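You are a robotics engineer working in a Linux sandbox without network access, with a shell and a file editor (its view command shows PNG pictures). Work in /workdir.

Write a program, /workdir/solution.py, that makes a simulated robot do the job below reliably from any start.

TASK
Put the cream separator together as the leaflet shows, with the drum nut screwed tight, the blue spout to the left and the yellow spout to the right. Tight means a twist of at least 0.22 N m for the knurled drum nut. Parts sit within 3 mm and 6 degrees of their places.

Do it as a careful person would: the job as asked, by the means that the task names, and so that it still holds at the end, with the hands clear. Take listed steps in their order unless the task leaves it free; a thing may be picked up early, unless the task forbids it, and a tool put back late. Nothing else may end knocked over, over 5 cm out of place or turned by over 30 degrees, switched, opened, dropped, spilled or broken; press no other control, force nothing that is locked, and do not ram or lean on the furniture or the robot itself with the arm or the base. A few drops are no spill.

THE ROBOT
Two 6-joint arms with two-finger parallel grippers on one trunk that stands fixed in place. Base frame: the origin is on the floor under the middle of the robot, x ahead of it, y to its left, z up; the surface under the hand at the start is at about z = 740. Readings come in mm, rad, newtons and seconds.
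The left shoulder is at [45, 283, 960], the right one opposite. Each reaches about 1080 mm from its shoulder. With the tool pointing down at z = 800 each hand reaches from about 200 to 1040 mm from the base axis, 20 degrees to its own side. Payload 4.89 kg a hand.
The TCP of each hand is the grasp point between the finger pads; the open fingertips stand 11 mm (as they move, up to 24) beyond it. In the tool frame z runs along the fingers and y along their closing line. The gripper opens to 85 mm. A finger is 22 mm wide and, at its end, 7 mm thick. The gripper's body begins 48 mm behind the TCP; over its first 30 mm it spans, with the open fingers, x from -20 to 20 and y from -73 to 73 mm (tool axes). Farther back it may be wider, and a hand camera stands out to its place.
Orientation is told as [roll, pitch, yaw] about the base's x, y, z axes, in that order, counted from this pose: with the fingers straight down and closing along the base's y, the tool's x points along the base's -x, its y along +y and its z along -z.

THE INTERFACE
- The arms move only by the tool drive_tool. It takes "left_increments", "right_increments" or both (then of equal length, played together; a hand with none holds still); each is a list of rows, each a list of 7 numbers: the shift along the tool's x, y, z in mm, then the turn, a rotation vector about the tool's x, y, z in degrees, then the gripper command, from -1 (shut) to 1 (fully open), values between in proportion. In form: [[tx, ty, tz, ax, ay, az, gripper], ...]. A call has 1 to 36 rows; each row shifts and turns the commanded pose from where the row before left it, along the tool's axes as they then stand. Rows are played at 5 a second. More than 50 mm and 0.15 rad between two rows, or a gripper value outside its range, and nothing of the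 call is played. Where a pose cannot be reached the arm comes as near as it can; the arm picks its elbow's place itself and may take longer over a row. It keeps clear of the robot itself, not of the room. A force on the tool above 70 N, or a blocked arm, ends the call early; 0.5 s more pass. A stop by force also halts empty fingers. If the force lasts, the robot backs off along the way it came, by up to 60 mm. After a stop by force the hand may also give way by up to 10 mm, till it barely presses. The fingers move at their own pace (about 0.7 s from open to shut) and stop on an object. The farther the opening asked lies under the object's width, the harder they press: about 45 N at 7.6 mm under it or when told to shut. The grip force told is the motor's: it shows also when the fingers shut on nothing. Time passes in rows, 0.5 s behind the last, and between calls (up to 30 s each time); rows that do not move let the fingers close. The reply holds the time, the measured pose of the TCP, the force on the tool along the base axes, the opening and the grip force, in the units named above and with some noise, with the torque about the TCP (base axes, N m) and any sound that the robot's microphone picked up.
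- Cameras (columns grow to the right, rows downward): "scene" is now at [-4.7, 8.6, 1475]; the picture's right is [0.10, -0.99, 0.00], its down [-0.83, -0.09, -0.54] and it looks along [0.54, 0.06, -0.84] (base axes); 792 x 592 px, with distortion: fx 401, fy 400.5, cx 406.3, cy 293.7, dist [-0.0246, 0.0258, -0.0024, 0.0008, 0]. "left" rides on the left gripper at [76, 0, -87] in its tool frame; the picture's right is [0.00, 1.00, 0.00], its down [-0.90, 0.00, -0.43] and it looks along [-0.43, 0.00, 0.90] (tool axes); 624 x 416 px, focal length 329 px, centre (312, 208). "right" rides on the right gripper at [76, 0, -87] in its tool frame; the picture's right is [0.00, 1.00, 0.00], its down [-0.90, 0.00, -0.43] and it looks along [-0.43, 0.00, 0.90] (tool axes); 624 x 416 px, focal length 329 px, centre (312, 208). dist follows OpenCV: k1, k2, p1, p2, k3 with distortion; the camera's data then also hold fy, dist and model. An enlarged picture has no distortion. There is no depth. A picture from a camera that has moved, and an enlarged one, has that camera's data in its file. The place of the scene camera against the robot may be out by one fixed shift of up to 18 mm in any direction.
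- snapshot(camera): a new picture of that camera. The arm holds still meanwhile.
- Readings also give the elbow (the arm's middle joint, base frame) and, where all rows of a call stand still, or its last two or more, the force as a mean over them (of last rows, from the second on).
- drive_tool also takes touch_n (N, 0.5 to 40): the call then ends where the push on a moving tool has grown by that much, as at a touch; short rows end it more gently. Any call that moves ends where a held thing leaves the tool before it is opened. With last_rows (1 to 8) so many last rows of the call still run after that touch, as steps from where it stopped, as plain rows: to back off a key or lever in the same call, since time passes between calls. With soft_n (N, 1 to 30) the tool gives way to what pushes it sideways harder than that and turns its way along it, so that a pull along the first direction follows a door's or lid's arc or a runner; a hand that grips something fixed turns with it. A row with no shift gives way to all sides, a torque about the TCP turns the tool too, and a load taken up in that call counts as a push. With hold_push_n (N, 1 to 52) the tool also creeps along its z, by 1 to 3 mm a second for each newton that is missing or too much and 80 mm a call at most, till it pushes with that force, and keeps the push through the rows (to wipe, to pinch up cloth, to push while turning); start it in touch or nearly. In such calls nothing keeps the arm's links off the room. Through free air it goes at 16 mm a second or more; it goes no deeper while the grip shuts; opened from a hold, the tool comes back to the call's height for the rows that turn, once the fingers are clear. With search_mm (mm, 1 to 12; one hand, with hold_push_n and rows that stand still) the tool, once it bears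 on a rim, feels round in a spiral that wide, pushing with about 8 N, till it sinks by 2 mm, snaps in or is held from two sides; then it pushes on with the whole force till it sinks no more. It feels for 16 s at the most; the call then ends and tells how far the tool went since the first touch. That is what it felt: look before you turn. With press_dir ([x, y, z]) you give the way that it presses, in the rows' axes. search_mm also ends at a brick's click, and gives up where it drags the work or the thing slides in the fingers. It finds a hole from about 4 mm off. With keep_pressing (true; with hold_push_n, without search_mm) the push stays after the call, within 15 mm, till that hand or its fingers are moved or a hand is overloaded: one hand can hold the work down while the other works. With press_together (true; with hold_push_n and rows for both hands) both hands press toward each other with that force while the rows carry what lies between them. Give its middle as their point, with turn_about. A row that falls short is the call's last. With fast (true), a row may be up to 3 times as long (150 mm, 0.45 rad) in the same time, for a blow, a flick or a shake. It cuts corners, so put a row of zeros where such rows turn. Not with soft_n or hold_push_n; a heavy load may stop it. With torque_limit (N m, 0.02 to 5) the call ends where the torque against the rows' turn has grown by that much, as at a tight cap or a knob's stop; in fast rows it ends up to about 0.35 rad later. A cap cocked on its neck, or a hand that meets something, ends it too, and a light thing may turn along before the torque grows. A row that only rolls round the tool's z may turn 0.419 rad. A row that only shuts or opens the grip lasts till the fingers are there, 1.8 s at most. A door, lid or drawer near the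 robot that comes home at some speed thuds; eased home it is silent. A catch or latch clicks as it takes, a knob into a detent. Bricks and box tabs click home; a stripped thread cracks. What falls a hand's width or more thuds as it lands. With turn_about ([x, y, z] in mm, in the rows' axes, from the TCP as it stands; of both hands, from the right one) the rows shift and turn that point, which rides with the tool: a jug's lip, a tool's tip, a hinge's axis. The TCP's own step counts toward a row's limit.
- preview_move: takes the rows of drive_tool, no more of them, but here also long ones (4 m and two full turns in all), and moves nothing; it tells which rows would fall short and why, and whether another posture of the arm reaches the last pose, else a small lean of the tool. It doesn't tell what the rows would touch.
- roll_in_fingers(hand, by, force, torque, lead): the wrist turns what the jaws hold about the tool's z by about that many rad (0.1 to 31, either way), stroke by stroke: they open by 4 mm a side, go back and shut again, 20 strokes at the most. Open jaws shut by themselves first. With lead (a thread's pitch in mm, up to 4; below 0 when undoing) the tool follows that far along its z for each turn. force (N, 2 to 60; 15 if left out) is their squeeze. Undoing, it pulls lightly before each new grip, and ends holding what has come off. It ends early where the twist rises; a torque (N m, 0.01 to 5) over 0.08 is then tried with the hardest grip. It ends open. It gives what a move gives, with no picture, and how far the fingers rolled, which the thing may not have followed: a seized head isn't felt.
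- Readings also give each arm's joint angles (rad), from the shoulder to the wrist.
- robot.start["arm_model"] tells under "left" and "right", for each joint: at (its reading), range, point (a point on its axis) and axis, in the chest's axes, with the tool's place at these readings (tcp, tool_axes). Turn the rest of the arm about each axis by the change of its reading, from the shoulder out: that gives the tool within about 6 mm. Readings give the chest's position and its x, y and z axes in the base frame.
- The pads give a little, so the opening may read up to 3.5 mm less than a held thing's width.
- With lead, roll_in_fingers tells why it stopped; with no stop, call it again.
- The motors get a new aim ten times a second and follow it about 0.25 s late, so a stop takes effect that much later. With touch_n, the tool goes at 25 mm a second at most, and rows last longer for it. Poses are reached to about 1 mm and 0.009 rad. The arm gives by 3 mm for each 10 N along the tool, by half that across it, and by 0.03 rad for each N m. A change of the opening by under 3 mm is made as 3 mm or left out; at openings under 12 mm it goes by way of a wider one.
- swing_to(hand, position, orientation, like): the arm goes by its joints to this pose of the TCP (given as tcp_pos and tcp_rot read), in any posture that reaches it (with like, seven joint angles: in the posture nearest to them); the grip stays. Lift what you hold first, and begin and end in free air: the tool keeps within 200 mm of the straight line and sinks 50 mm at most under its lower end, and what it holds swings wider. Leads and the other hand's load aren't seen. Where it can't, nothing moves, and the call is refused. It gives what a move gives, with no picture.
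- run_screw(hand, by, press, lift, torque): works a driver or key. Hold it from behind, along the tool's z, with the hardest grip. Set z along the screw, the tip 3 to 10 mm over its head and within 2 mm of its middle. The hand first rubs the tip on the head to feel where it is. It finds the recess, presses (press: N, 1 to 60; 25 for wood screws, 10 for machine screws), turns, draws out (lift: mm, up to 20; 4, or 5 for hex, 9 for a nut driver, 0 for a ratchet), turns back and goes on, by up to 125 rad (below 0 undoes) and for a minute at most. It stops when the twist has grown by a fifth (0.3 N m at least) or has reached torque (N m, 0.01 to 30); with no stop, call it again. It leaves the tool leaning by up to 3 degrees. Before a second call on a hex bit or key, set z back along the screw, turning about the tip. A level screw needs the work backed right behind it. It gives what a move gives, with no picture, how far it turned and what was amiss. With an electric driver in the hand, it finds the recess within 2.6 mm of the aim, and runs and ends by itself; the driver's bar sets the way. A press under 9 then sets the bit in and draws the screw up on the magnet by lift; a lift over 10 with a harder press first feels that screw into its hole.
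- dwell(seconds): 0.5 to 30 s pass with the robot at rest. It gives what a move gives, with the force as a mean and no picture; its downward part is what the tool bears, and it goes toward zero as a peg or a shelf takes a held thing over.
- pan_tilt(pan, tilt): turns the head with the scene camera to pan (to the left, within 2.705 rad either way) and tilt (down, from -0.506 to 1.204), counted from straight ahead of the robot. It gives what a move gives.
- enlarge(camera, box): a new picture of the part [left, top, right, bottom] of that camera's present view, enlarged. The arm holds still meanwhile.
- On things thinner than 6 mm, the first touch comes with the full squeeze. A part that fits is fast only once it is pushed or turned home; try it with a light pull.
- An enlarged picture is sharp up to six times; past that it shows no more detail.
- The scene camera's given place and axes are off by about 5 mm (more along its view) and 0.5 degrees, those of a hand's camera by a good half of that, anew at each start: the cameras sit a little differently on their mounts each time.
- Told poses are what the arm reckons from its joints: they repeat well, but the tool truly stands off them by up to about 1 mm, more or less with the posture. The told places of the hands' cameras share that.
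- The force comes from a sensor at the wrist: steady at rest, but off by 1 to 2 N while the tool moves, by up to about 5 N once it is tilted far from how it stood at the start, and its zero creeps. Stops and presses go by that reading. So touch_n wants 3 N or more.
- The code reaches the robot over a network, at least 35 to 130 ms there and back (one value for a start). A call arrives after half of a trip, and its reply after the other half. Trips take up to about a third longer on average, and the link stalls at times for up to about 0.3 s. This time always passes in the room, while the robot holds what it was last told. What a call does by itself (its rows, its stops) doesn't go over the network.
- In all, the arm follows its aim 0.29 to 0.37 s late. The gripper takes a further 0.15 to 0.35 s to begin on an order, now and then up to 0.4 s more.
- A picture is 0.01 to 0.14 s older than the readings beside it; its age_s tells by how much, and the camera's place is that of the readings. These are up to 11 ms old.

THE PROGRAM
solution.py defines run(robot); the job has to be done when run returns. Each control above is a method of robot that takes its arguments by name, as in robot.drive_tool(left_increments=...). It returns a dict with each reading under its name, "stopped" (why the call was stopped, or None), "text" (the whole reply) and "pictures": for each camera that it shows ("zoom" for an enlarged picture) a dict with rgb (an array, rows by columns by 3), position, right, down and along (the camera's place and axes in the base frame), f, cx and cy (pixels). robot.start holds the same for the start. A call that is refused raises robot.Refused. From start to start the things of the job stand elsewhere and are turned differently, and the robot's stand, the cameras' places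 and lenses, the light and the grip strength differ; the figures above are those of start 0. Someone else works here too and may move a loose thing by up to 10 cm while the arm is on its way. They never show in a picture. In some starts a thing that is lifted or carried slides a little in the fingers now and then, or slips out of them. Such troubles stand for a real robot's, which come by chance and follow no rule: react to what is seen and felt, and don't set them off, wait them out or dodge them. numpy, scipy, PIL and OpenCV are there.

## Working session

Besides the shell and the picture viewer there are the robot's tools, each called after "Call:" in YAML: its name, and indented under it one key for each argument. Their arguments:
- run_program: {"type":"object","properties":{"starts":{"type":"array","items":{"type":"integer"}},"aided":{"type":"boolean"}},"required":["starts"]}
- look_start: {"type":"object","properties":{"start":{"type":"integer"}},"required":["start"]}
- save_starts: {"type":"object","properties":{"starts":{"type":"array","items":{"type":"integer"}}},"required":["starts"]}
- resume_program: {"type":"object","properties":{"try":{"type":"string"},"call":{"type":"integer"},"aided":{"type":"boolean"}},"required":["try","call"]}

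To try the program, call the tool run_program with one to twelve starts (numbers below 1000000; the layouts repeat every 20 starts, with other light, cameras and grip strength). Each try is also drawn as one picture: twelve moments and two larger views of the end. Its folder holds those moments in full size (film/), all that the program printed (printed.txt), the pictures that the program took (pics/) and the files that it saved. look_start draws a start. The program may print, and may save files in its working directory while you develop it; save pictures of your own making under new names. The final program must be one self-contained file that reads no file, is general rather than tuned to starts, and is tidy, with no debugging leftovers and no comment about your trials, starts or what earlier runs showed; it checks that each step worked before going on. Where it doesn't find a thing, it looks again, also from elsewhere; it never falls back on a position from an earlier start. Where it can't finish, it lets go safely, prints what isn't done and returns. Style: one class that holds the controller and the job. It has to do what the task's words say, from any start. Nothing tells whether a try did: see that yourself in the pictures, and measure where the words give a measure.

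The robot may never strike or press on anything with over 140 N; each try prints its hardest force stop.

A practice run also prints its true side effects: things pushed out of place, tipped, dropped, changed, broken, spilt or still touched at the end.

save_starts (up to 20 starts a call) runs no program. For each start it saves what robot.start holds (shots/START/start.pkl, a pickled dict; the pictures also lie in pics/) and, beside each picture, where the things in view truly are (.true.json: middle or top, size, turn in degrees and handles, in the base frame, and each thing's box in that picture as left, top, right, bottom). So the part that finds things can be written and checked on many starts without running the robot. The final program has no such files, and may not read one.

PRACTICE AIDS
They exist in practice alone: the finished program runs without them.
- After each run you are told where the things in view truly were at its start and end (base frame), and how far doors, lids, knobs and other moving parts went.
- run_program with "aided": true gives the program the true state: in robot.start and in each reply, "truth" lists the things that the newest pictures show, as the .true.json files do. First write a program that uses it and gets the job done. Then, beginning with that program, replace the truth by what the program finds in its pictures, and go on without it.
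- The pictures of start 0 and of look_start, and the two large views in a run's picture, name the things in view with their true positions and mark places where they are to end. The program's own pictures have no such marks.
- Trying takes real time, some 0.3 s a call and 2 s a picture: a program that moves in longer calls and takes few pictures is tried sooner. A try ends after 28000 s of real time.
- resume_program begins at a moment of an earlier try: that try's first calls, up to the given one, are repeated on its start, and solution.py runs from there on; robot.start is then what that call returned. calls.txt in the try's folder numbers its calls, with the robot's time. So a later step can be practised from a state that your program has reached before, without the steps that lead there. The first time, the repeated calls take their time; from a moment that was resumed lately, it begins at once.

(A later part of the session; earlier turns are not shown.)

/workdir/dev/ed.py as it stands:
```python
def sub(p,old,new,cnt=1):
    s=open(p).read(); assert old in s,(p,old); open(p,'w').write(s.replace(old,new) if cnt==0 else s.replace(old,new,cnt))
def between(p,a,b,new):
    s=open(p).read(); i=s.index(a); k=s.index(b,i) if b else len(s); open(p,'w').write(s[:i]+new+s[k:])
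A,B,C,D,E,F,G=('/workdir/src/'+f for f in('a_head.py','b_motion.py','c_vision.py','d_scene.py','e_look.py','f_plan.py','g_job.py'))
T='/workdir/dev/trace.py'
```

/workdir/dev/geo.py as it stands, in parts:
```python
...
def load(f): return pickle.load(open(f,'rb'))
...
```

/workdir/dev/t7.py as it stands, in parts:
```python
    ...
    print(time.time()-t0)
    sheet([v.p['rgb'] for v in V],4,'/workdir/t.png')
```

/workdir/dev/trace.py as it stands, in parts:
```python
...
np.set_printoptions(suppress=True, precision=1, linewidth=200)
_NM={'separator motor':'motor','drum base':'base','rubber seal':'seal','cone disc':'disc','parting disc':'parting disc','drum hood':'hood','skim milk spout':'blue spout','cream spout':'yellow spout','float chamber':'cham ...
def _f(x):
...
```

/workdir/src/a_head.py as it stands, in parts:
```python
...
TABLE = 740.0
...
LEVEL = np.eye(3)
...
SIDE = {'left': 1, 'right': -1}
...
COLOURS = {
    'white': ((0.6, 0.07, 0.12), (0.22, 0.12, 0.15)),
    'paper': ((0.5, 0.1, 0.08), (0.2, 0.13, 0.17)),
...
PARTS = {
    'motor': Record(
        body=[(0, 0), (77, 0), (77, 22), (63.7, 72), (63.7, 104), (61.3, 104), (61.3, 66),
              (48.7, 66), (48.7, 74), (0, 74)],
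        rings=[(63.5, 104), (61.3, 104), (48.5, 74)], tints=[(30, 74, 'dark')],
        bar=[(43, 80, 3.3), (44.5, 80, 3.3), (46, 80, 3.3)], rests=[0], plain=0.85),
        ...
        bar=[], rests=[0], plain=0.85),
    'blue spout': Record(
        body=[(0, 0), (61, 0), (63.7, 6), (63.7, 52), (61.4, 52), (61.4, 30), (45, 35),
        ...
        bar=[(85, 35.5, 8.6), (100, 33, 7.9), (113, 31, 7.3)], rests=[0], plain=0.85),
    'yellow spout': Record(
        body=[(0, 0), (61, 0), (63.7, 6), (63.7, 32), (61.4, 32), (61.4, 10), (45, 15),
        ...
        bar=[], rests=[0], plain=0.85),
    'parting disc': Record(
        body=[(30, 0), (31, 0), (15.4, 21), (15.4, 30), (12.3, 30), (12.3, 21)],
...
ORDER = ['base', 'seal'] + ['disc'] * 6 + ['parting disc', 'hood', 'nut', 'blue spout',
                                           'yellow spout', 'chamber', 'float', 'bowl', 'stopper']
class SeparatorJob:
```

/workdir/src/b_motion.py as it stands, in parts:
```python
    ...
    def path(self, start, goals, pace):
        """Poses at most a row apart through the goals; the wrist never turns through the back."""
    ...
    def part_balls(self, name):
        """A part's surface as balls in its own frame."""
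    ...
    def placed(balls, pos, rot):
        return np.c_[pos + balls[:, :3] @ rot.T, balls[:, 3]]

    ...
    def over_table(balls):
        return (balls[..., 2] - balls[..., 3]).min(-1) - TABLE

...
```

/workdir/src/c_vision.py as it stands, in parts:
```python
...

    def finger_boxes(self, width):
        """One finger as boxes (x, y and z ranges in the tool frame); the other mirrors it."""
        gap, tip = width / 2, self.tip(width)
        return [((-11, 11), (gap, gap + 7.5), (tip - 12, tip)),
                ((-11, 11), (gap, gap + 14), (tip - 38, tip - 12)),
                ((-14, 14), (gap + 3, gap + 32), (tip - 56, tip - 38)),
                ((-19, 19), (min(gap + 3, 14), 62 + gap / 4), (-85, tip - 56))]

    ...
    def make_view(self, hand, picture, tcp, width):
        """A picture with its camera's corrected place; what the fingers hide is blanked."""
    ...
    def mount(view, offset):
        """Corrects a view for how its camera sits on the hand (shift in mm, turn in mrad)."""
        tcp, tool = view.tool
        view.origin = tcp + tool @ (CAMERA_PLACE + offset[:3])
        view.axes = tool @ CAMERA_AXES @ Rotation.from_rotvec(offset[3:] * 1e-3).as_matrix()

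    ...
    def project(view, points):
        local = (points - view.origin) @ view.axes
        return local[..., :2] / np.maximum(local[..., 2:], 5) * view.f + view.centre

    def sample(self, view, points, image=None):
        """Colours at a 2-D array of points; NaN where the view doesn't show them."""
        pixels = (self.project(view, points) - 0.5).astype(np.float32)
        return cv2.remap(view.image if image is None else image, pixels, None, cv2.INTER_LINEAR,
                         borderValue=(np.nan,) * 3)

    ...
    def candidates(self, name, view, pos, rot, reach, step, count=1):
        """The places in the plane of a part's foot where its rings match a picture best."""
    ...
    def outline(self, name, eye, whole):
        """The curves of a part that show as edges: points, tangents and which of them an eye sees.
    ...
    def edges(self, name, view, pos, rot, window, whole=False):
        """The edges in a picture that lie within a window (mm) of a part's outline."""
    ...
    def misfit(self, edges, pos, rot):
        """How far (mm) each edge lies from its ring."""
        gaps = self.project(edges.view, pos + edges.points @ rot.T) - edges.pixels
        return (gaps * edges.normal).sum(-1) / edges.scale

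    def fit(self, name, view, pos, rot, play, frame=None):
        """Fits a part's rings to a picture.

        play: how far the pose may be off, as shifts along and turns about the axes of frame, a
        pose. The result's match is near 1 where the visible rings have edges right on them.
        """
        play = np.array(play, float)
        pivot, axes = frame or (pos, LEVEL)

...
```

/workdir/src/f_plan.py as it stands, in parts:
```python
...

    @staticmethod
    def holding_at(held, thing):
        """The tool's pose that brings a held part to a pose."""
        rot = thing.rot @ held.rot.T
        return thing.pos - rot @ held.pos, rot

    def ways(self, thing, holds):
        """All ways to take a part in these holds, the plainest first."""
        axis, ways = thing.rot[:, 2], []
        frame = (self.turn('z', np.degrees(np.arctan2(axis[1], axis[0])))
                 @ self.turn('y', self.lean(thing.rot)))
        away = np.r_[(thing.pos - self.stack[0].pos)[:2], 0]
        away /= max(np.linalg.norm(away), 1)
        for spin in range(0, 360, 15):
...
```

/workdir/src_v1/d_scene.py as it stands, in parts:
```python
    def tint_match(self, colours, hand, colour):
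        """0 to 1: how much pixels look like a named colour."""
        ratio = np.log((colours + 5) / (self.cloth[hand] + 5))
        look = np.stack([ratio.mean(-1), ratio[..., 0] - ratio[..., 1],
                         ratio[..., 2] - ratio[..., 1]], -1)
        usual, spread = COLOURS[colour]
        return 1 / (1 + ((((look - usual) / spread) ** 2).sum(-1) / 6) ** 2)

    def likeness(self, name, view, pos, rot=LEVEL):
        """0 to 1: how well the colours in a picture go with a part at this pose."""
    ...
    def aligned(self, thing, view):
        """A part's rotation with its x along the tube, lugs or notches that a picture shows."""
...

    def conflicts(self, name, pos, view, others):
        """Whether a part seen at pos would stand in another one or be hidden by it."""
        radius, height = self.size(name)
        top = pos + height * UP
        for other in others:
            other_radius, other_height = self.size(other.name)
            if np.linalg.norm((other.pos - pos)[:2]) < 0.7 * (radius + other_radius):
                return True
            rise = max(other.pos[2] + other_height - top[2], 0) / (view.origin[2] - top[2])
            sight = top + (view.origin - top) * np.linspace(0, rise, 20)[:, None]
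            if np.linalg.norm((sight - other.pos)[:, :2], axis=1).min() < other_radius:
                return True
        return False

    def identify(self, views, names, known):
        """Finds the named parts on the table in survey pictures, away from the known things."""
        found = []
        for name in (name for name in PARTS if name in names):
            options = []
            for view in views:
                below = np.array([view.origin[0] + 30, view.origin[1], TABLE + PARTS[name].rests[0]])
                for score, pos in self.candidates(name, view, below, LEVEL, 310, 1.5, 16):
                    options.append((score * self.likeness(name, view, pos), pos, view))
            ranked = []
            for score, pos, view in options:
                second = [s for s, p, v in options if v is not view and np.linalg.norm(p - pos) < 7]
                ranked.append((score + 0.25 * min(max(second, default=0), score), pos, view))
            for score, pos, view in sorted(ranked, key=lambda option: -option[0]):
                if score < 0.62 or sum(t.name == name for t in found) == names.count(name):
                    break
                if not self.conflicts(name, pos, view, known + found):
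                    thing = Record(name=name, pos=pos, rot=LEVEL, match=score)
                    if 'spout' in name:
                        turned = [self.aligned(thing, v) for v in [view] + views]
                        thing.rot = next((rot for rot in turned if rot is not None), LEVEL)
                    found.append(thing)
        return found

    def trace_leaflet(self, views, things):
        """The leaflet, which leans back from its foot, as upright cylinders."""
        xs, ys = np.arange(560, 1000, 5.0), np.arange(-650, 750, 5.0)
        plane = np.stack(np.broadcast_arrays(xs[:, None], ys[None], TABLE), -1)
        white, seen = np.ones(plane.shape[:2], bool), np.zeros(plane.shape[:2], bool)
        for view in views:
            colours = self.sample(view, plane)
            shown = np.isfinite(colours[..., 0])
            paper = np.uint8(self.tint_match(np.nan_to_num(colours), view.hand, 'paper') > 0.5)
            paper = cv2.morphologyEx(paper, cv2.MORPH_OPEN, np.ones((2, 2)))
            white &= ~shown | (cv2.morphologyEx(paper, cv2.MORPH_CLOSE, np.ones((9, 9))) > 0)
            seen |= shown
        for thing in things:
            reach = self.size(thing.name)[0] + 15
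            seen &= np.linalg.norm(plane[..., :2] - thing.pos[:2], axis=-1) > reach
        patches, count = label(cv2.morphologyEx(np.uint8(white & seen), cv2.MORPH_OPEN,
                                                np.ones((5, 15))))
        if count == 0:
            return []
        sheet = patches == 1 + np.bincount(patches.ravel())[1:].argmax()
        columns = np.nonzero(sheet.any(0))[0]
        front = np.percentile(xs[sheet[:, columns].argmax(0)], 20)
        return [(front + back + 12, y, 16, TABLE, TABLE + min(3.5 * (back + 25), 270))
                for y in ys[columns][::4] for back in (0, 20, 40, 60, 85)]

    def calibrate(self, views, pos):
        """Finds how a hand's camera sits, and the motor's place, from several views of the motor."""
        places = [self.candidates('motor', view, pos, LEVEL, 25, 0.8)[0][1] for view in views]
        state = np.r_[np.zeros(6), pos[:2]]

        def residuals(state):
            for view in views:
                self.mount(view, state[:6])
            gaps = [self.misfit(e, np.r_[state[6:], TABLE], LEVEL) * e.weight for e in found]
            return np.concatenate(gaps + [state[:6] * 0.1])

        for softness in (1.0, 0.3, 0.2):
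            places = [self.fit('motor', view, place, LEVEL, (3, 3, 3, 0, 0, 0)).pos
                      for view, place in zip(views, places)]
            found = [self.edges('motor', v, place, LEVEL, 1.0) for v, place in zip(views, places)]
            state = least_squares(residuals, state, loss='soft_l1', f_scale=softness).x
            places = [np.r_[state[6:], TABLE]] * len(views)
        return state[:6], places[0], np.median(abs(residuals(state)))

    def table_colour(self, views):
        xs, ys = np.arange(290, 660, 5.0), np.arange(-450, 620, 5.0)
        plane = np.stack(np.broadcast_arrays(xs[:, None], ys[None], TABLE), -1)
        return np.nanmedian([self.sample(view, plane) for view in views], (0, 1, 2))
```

```bash
cd /workdir && cat > /tmp/e.py <<'E'
import sys; sys.path.insert(0,'dev')
from ed import *
sub(A,"    'white': (","    'cloth': ((0.0, 0.0, 0.0), (0.4, 0.07, 0.09)),\n    'white': (")
between(C,"    def fit(",None,'''    def agreement(self, name, view, pos, rot, whole):
        """Near 1 where the visible outline of a part has a picture's edges right on it."""
        found = self.edges(name, view, pos, rot, 1.2, whole)
        hits = found.weight @ (abs(self.misfit(found, pos, rot)) < 0.2 + 0.4 / found.scale)
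        if whole:
            return hits / max(found.shown, 150) / 0.75
        return hits / max(found.shown, found.total / 4) / PARTS[name].plain

    def fit(self, name, views, pos, rot, play, frame=None, whole=False, windows=(2.0, 1.2, 0.8)):
        """Fits a part's outline to pictures, and tells how well it matches them.

        play: how far the pose may be off, as shifts along and turns about the axes of frame, a pose.
        """
        play = np.array(play, float)
        pivot, axes = frame or (pos, LEVEL)

        def moved(change):
            change = change * play
            spin = Rotation.from_rotvec(np.radians(axes @ change[3:])).as_matrix()
            return pivot + spin @ (pos - pivot) + axes @ change[:3], spin @ rot

        def residuals(change):
            pose = moved(change)
            gaps = np.concatenate([self.misfit(e, *pose) * e.weight for e in found]) / (window / 6)
            return np.concatenate([np.sign(gaps) * np.sqrt(np.log1p(gaps ** 2)), 3 * change])

        fits, loose = [], np.eye(6)[(play > 0.6 * windows[0]) & (len(views) == 1)]
        for change in [np.zeros(6)] + [sign * axis for axis in loose for sign in (1, -1)]:
            for window in windows:
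                found = [self.edges(name, view, *moved(change), window, whole) for view in views]
                change = least_squares(residuals, change, x_scale=1 / np.maximum(play, 0.1),
                                       max_nfev=15).x
            seen = Record(name=name)
            seen.pos, seen.rot = moved(change)
            seen.match = (np.mean([self.agreement(name, view, seen.pos, seen.rot, whole)
                                   for view in views]) - 0.01 * change @ change)
            fits.append(seen)
            if seen.match > 0.85:
                break
        return max(fits, key=lambda seen: seen.match)
''')
between(D,"    @staticmethod\n    def size(","    def conflicts(","")
sub(C,"    def finger_boxes(",'''    @staticmethod
    def size(name):
        """A part's radius and height."""
        return np.max(PARTS[name].body, 0)

    def middle(self, thing):
        return thing.pos + thing.rot[:, 2] * self.size(thing.name)[1] / 2

    def bottom(self, thing):
        """The height of a part's lowest point."""
        return TABLE + self.over_table(self.placed(self.part_balls(thing.name), thing.pos, thing.rot))

    def finger_boxes(''')
between(D,"    def identify(","    def trace_leaflet(",'''    def identify(self, views, names, known):
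        """Finds the named parts upright on the table in survey pictures, away from known things."""
        ranked, found = [], []
        for name in dict.fromkeys(names):
            options = []
            for view in views:
                below = np.array([view.origin[0] + 30, view.origin[1], TABLE + PARTS[name].rests[0]])
                for score, pos in self.candidates(name, view, below, LEVEL, 310, 1.5, 16):
                    options.append((score * self.likeness(name, view, pos), pos, view))
            for score, pos, view in options:
                second = [s for s, p, v in options if v is not view and np.linalg.norm(p - pos) < 7]
                ranked.append((score + 0.25 * min(max(second, default=0), score), name, pos, view))
        for score, name, pos, view in sorted(ranked, key=lambda option: -option[0]):
            wanted = score > 0.62 and sum(thing.name == name for thing in found) < names.count(name)
            mistaken = any(thing.name == name and np.linalg.norm(thing.pos - pos) < 10
                           for thing in self.mistaken)
            if wanted and not mistaken and not self.conflicts(name, pos, view, known + found):
                thing = Record(name=name, pos=pos, rot=LEVEL, match=score)
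                if 'spout' in name:
                    turned = [self.aligned(thing, other) for other in [view] + views]
                    thing.rot = next((rot for rot in turned if rot is not None), LEVEL)
                found.append(thing)
        return found

    @staticmethod
    def table_grid(xs, ys):
        return np.stack(np.broadcast_arrays(xs[:, None], ys[None], TABLE), -1)

    @staticmethod
    def largest(mask, kernel):
        """The largest patch of a mask, without its thin parts."""
        patches, _ = label(cv2.morphologyEx(np.uint8(mask), cv2.MORPH_OPEN, np.ones(kernel)))
        return patches == 1 + np.bincount(patches.ravel(), minlength=2)[1:].argmax()

    def trace_table(self, views):
        """The table's front, back, right and left edge."""
        xs, ys = np.arange(100, 1100, 5.0), np.arange(-900, 1000, 5.0)
        colours = [np.nan_to_num(self.sample(view, self.table_grid(xs, ys))) for view in views]
        cloth = np.any([self.tint_match(seen, view.hand, 'cloth') > 0.5
                        for seen, view in zip(colours, views)], 0)
        top = self.largest(cloth, (7, 7))
        xs, ys = xs[top.sum(1) > 20], ys[top.sum(0) > 20]
        return (xs[0], xs[-1], ys[0], ys[-1]) if len(xs) and len(ys) else self.edges_of_table

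''')
sub(D,'''"""The leaflet, which leans back from its foot, as upright cylinders."""''','''"""The front, right and left end of the leaflet, which leans back from its foot."""''')
sub(D,"""        plane = np.stack(np.broadcast_arrays(xs[:, None], ys[None], TABLE), -1)
        white,""","""        plane = self.table_grid(xs, ys)
        white,""")
between(D,"        patches, count = label(cv2.morphologyEx(np.uint8(white & seen)","    def calibrate(",'''        sheet = self.largest(white & seen, (5, 15))
        columns = np.nonzero(sheet.any(0))[0]
        if len(columns) == 0:
            return self.leaflet
        front = np.percentile(xs[sheet[:, columns].argmax(0)], 20)
        return front, ys[columns[0]] - 12, ys[columns[-1]] + 12

''')
sub(D,"self.fit('motor', view, place, LEVEL, (3, 3, 3, 0, 0, 0))","self.fit('motor', [view], place, LEVEL, (3, 3, 3, 0, 0, 0))")
between(D,"        xs, ys = np.arange(290, 660, 5.0), np.arange(-450","        return np.nanmedian","        plane = self.table_grid(np.arange(290, 660, 5.0), np.arange(-450, 620, 5.0))\n")
E
python3 /tmp/e.py; cat > dev/vlib.py <<'E'
import pickle,numpy as np,cv2,time,glob,json,sys,os
from PIL import Image
np.set_printoptions(suppress=True,precision=2,linewidth=170)
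exec(''.join(open(f).read()+'\n' for f in sorted(glob.glob('/workdir/src/*.py'))))
NM={'separator motor':'motor','drum base':'base','rubber seal':'seal','cone disc':'disc','parting disc':'parting disc','drum hood':'hood','skim milk spout':'blue spout','cream spout':'yellow spout','float chamber':'chamber','float':'float','milk bowl':'bowl','milk stopper':'stopper','knurled drum nut':'nut'}
def job():
    return SeparatorJob(Record(start=pickle.load(open('/workdir/shots/0/start.pkl','rb'))))
def ld(j,f,w=None):
    p=pickle.load(open(f if f.endswith('.pkl') else f+'.pkl','rb')); p.setdefault('rgb',None)
    if p['rgb'] is None: p['rgb']=np.array(Image.open(f.replace('.pkl','')+'.png').convert('RGB'))
    if 'offsets' in p and getattr(j,'own',True): j.offsets[p['hand']]=p['offsets']
    if p.get('cloth'): j.cloth=p['cloth']
    v=j.make_view(p['hand'],p,p['tcp'][0],p.get('width',85) if w is None else w); v.p=p; return v
def truth(V):
    out=[]
    for v in V:
        for t in v.p['truth'] or []:
            if t['name'] in NM:
                c=np.array(t['centre'][:2],float)
                if 'spout' in t['name']: a=np.radians(t['yaw']); c-=29*np.array([np.cos(a),np.sin(a)])
                if not any(np.linalg.norm(c-o[1])<5 and o[0]==NM[t['name']] for o in out): out.append((NM[t['name']],c,t))
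    return out
def draw(j,v,things,out=None,k=1,whole=False):
    im=np.nan_to_num(v.image,nan=120).astype(np.uint8); im=(im*.5+v.p['rgb']*.5).astype(np.uint8) if hasattr(v,'p') else im
    im=cv2.resize(im,None,fx=k,fy=k,interpolation=cv2.INTER_CUBIC)
    for t in things:
        P,_,ok=j.outline(t.name,(v.origin-t.pos)@t.rot,whole); ok[:,::2]=False
        for u in j.project(v,t.pos+P[ok]@t.rot.T)*k:
            if 0<=u[0]<im.shape[1] and 0<=u[1]<im.shape[0]: im[int(u[1]),int(u[0])]=(255,0,255)
    if out: Image.fromarray(im).save(out)
    return im
def sheet(ims,cols=3,out='/workdir/t.png'):
    ims=list(ims); h=max(i.shape[0] for i in ims); w=max(i.shape[1] for i in ims)
    ims=[np.pad(i,((0,h-i.shape[0]),(0,w-i.shape[1]),(0,0))) for i in ims]
    while len(ims)%cols: ims.append(ims[0]*0)
    Image.fromarray(np.vstack([np.hstack(ims[i:i+cols]) for i in range(0,len(ims),cols)])).save(out)
def surveyed(run,first=0):
    """job with calibrated survey views of a run"""
    j=job(); fs=sorted(glob.glob(f'/workdir/runs/{run}/v*.pkl'))
    V=[ld(j,f) for f in [f for f in fs if 'survey' in f][first:][:8]]
    for f in fs[::-1]:
        p=pickle.load(open(f,'rb'))
        if not j.offsets[p['hand']].any(): j.offsets[p['hand']]=p['offsets']
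    for v in V: j.mount(v,j.offsets[v.hand])
    j.cloth={h:j.table_colour([v for v in V if v.hand==h]) for h in SIDE}
    return j,V
E
cat > dev/t23.py <<'E'
import sys; sys.path.insert(0,'dev')
from vlib import *
for run in sys.argv[1:]:
    j,V=surveyed(run); T=truth(V); t0=time.time()
    m=j.identify(V,['motor'],[]); F=j.identify(V,ORDER,m)
    print(run,len(F),f'{time.time()-t0:.0f}s',j.trace_table(V),j.trace_leaflet(V,F+m))
    for f in F:
        e=min([(np.linalg.norm(f.pos[:2]-c),n) for n,c,y in T]); print(f"{f.name[:4]}:{f.match:.2f}"+(f"!!{f.pos[:2].round()}{e[1]}" if e[1]!=f.name or e[0]>6 else ''),end=' ')
    print()
E
time python3 dev/t23.py 018_start0 018_start2 018_start7 019_start{1,3,4,5,6,8} 2>&1 | sed 's/np.float64//g'
```

```text
018_start0 17 13s ((215.0), (925.0), (-545.0), (745.0)) ((690.0), (-247.0), (67.0))
seal:1.38 disc:1.34 disc:1.33 blue:1.32 disc:1.31 disc:1.31 disc:1.31 disc:1.29 cham:1.28 yell:1.25 bowl:1.23 hood:1.21 floa:1.21 stop:1.17!![280. 263.]seal nut:1.14!![331.  57.]seal base:1.12 part:0.71 
018_start2 17 12s ((205.0), (925.0), (-545.0), (745.0)) ((690.0), (-442.0), (62.0))
seal:1.33 disc:1.31 disc:1.31 disc:1.31 blue:1.30 disc:1.30 disc:1.30 disc:1.28 cham:1.27 floa:1.27 nut:1.25!![402.  77.]float yell:1.24 part:1.22 bowl:1.16 stop:1.14!![304. 212.]seal base:1.13 hood:0.80 
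018_start7 17 12s ((205.0), (940.0), (-595.0), (695.0)) ((680.0), (-492.0), (-18.0))
seal:1.39 yell:1.37 disc:1.36 hood:1.36 disc:1.34 disc:1.33 disc:1.33 disc:1.32 disc:1.32 blue:1.28 cham:1.27 bowl:1.18 base:1.17 floa:1.13 nut:1.13!![300. -56.]base part:0.96 stop:0.96!![305. 157.]seal 
019_start1 17 12s ((210.0), (930.0), (-545.0), (745.0)) ((735.0), (-427.0), (52.0))
seal:1.40 disc:1.35 disc:1.34 disc:1.34 disc:1.34 yell:1.34 disc:1.33 blue:1.32 cham:1.31 disc:1.29 floa:1.28 bowl:1.24 nut:1.20!![344.  49.]base base:1.18 stop:1.15!![282. 251.]seal hood:1.10 part:1.06 
019_start3 17 12s ((205.0), (925.0), (-545.0), (745.0)) ((670.0), (-252.0), (62.0))
seal:1.44 disc:1.35 disc:1.35 yell:1.35 disc:1.34 disc:1.34 disc:1.34 disc:1.33 blue:1.33 cham:1.29 floa:1.28 base:1.20 stop:1.20!![300. 270.]seal bowl:1.20 nut:1.18!![377.  73.]motor part:1.03 hood:0.92 
019_start4 16 12s ((295.0), (985.0), (-500.0), (795.0)) ((785.0), (-242.0), (62.0))
stop:1.77!![645. -46.]disc seal:1.39 yell:1.34 blue:1.33 disc:1.33 disc:1.33 nut:1.29!![405. 109.]seal cham:1.28 hood:1.27 disc:1.26 disc:1.26 part:1.25 disc:1.25 floa:1.16 bowl:1.16 base:1.11 
019_start5 17 13s ((260.0), (975.0), (-495.0), (795.0)) ((750.0), (-412.0), (67.0))
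seal:1.42 blue:1.36 disc:1.34 disc:1.33 disc:1.33 disc:1.32 disc:1.31 yell:1.31 disc:1.29 stop:1.29!![339. 307.]seal cham:1.28 bowl:1.27 floa:1.27 hood:1.22 part:1.19 nut:1.19!![359. 101.]seal base:1.15 
019_start6 17 12s ((205.0), (925.0), (-545.0), (745.0)) ((715.0), (-422.0), (67.0))
seal:1.37 disc:1.35 disc:1.34 disc:1.34 disc:1.33 disc:1.32 disc:1.32 blue:1.31 yell:1.28 cham:1.23 bowl:1.22 floa:1.20 base:1.18 nut:1.18!![338.  62.]seal stop:1.11!![290. 247.]seal part:1.10 hood:0.88 
019_start8 16 12s ((260.0), (975.0), (-645.0), (645.0)) ((735.0), (-512.0), (-193.0))
seal:1.38 blue:1.33 disc:1.32 hood:1.31 disc:1.31 cham:1.28 stop:1.28!![ 623. -346.]disc disc:1.28 floa:1.23 base:1.22 bowl:1.21 part:1.20 disc:1.20 nut:1.18!![334. -24.]seal yell:1.06 disc:0.94 
real	1m53.103s
user	1m52.848s
sys	0m2.264s
```

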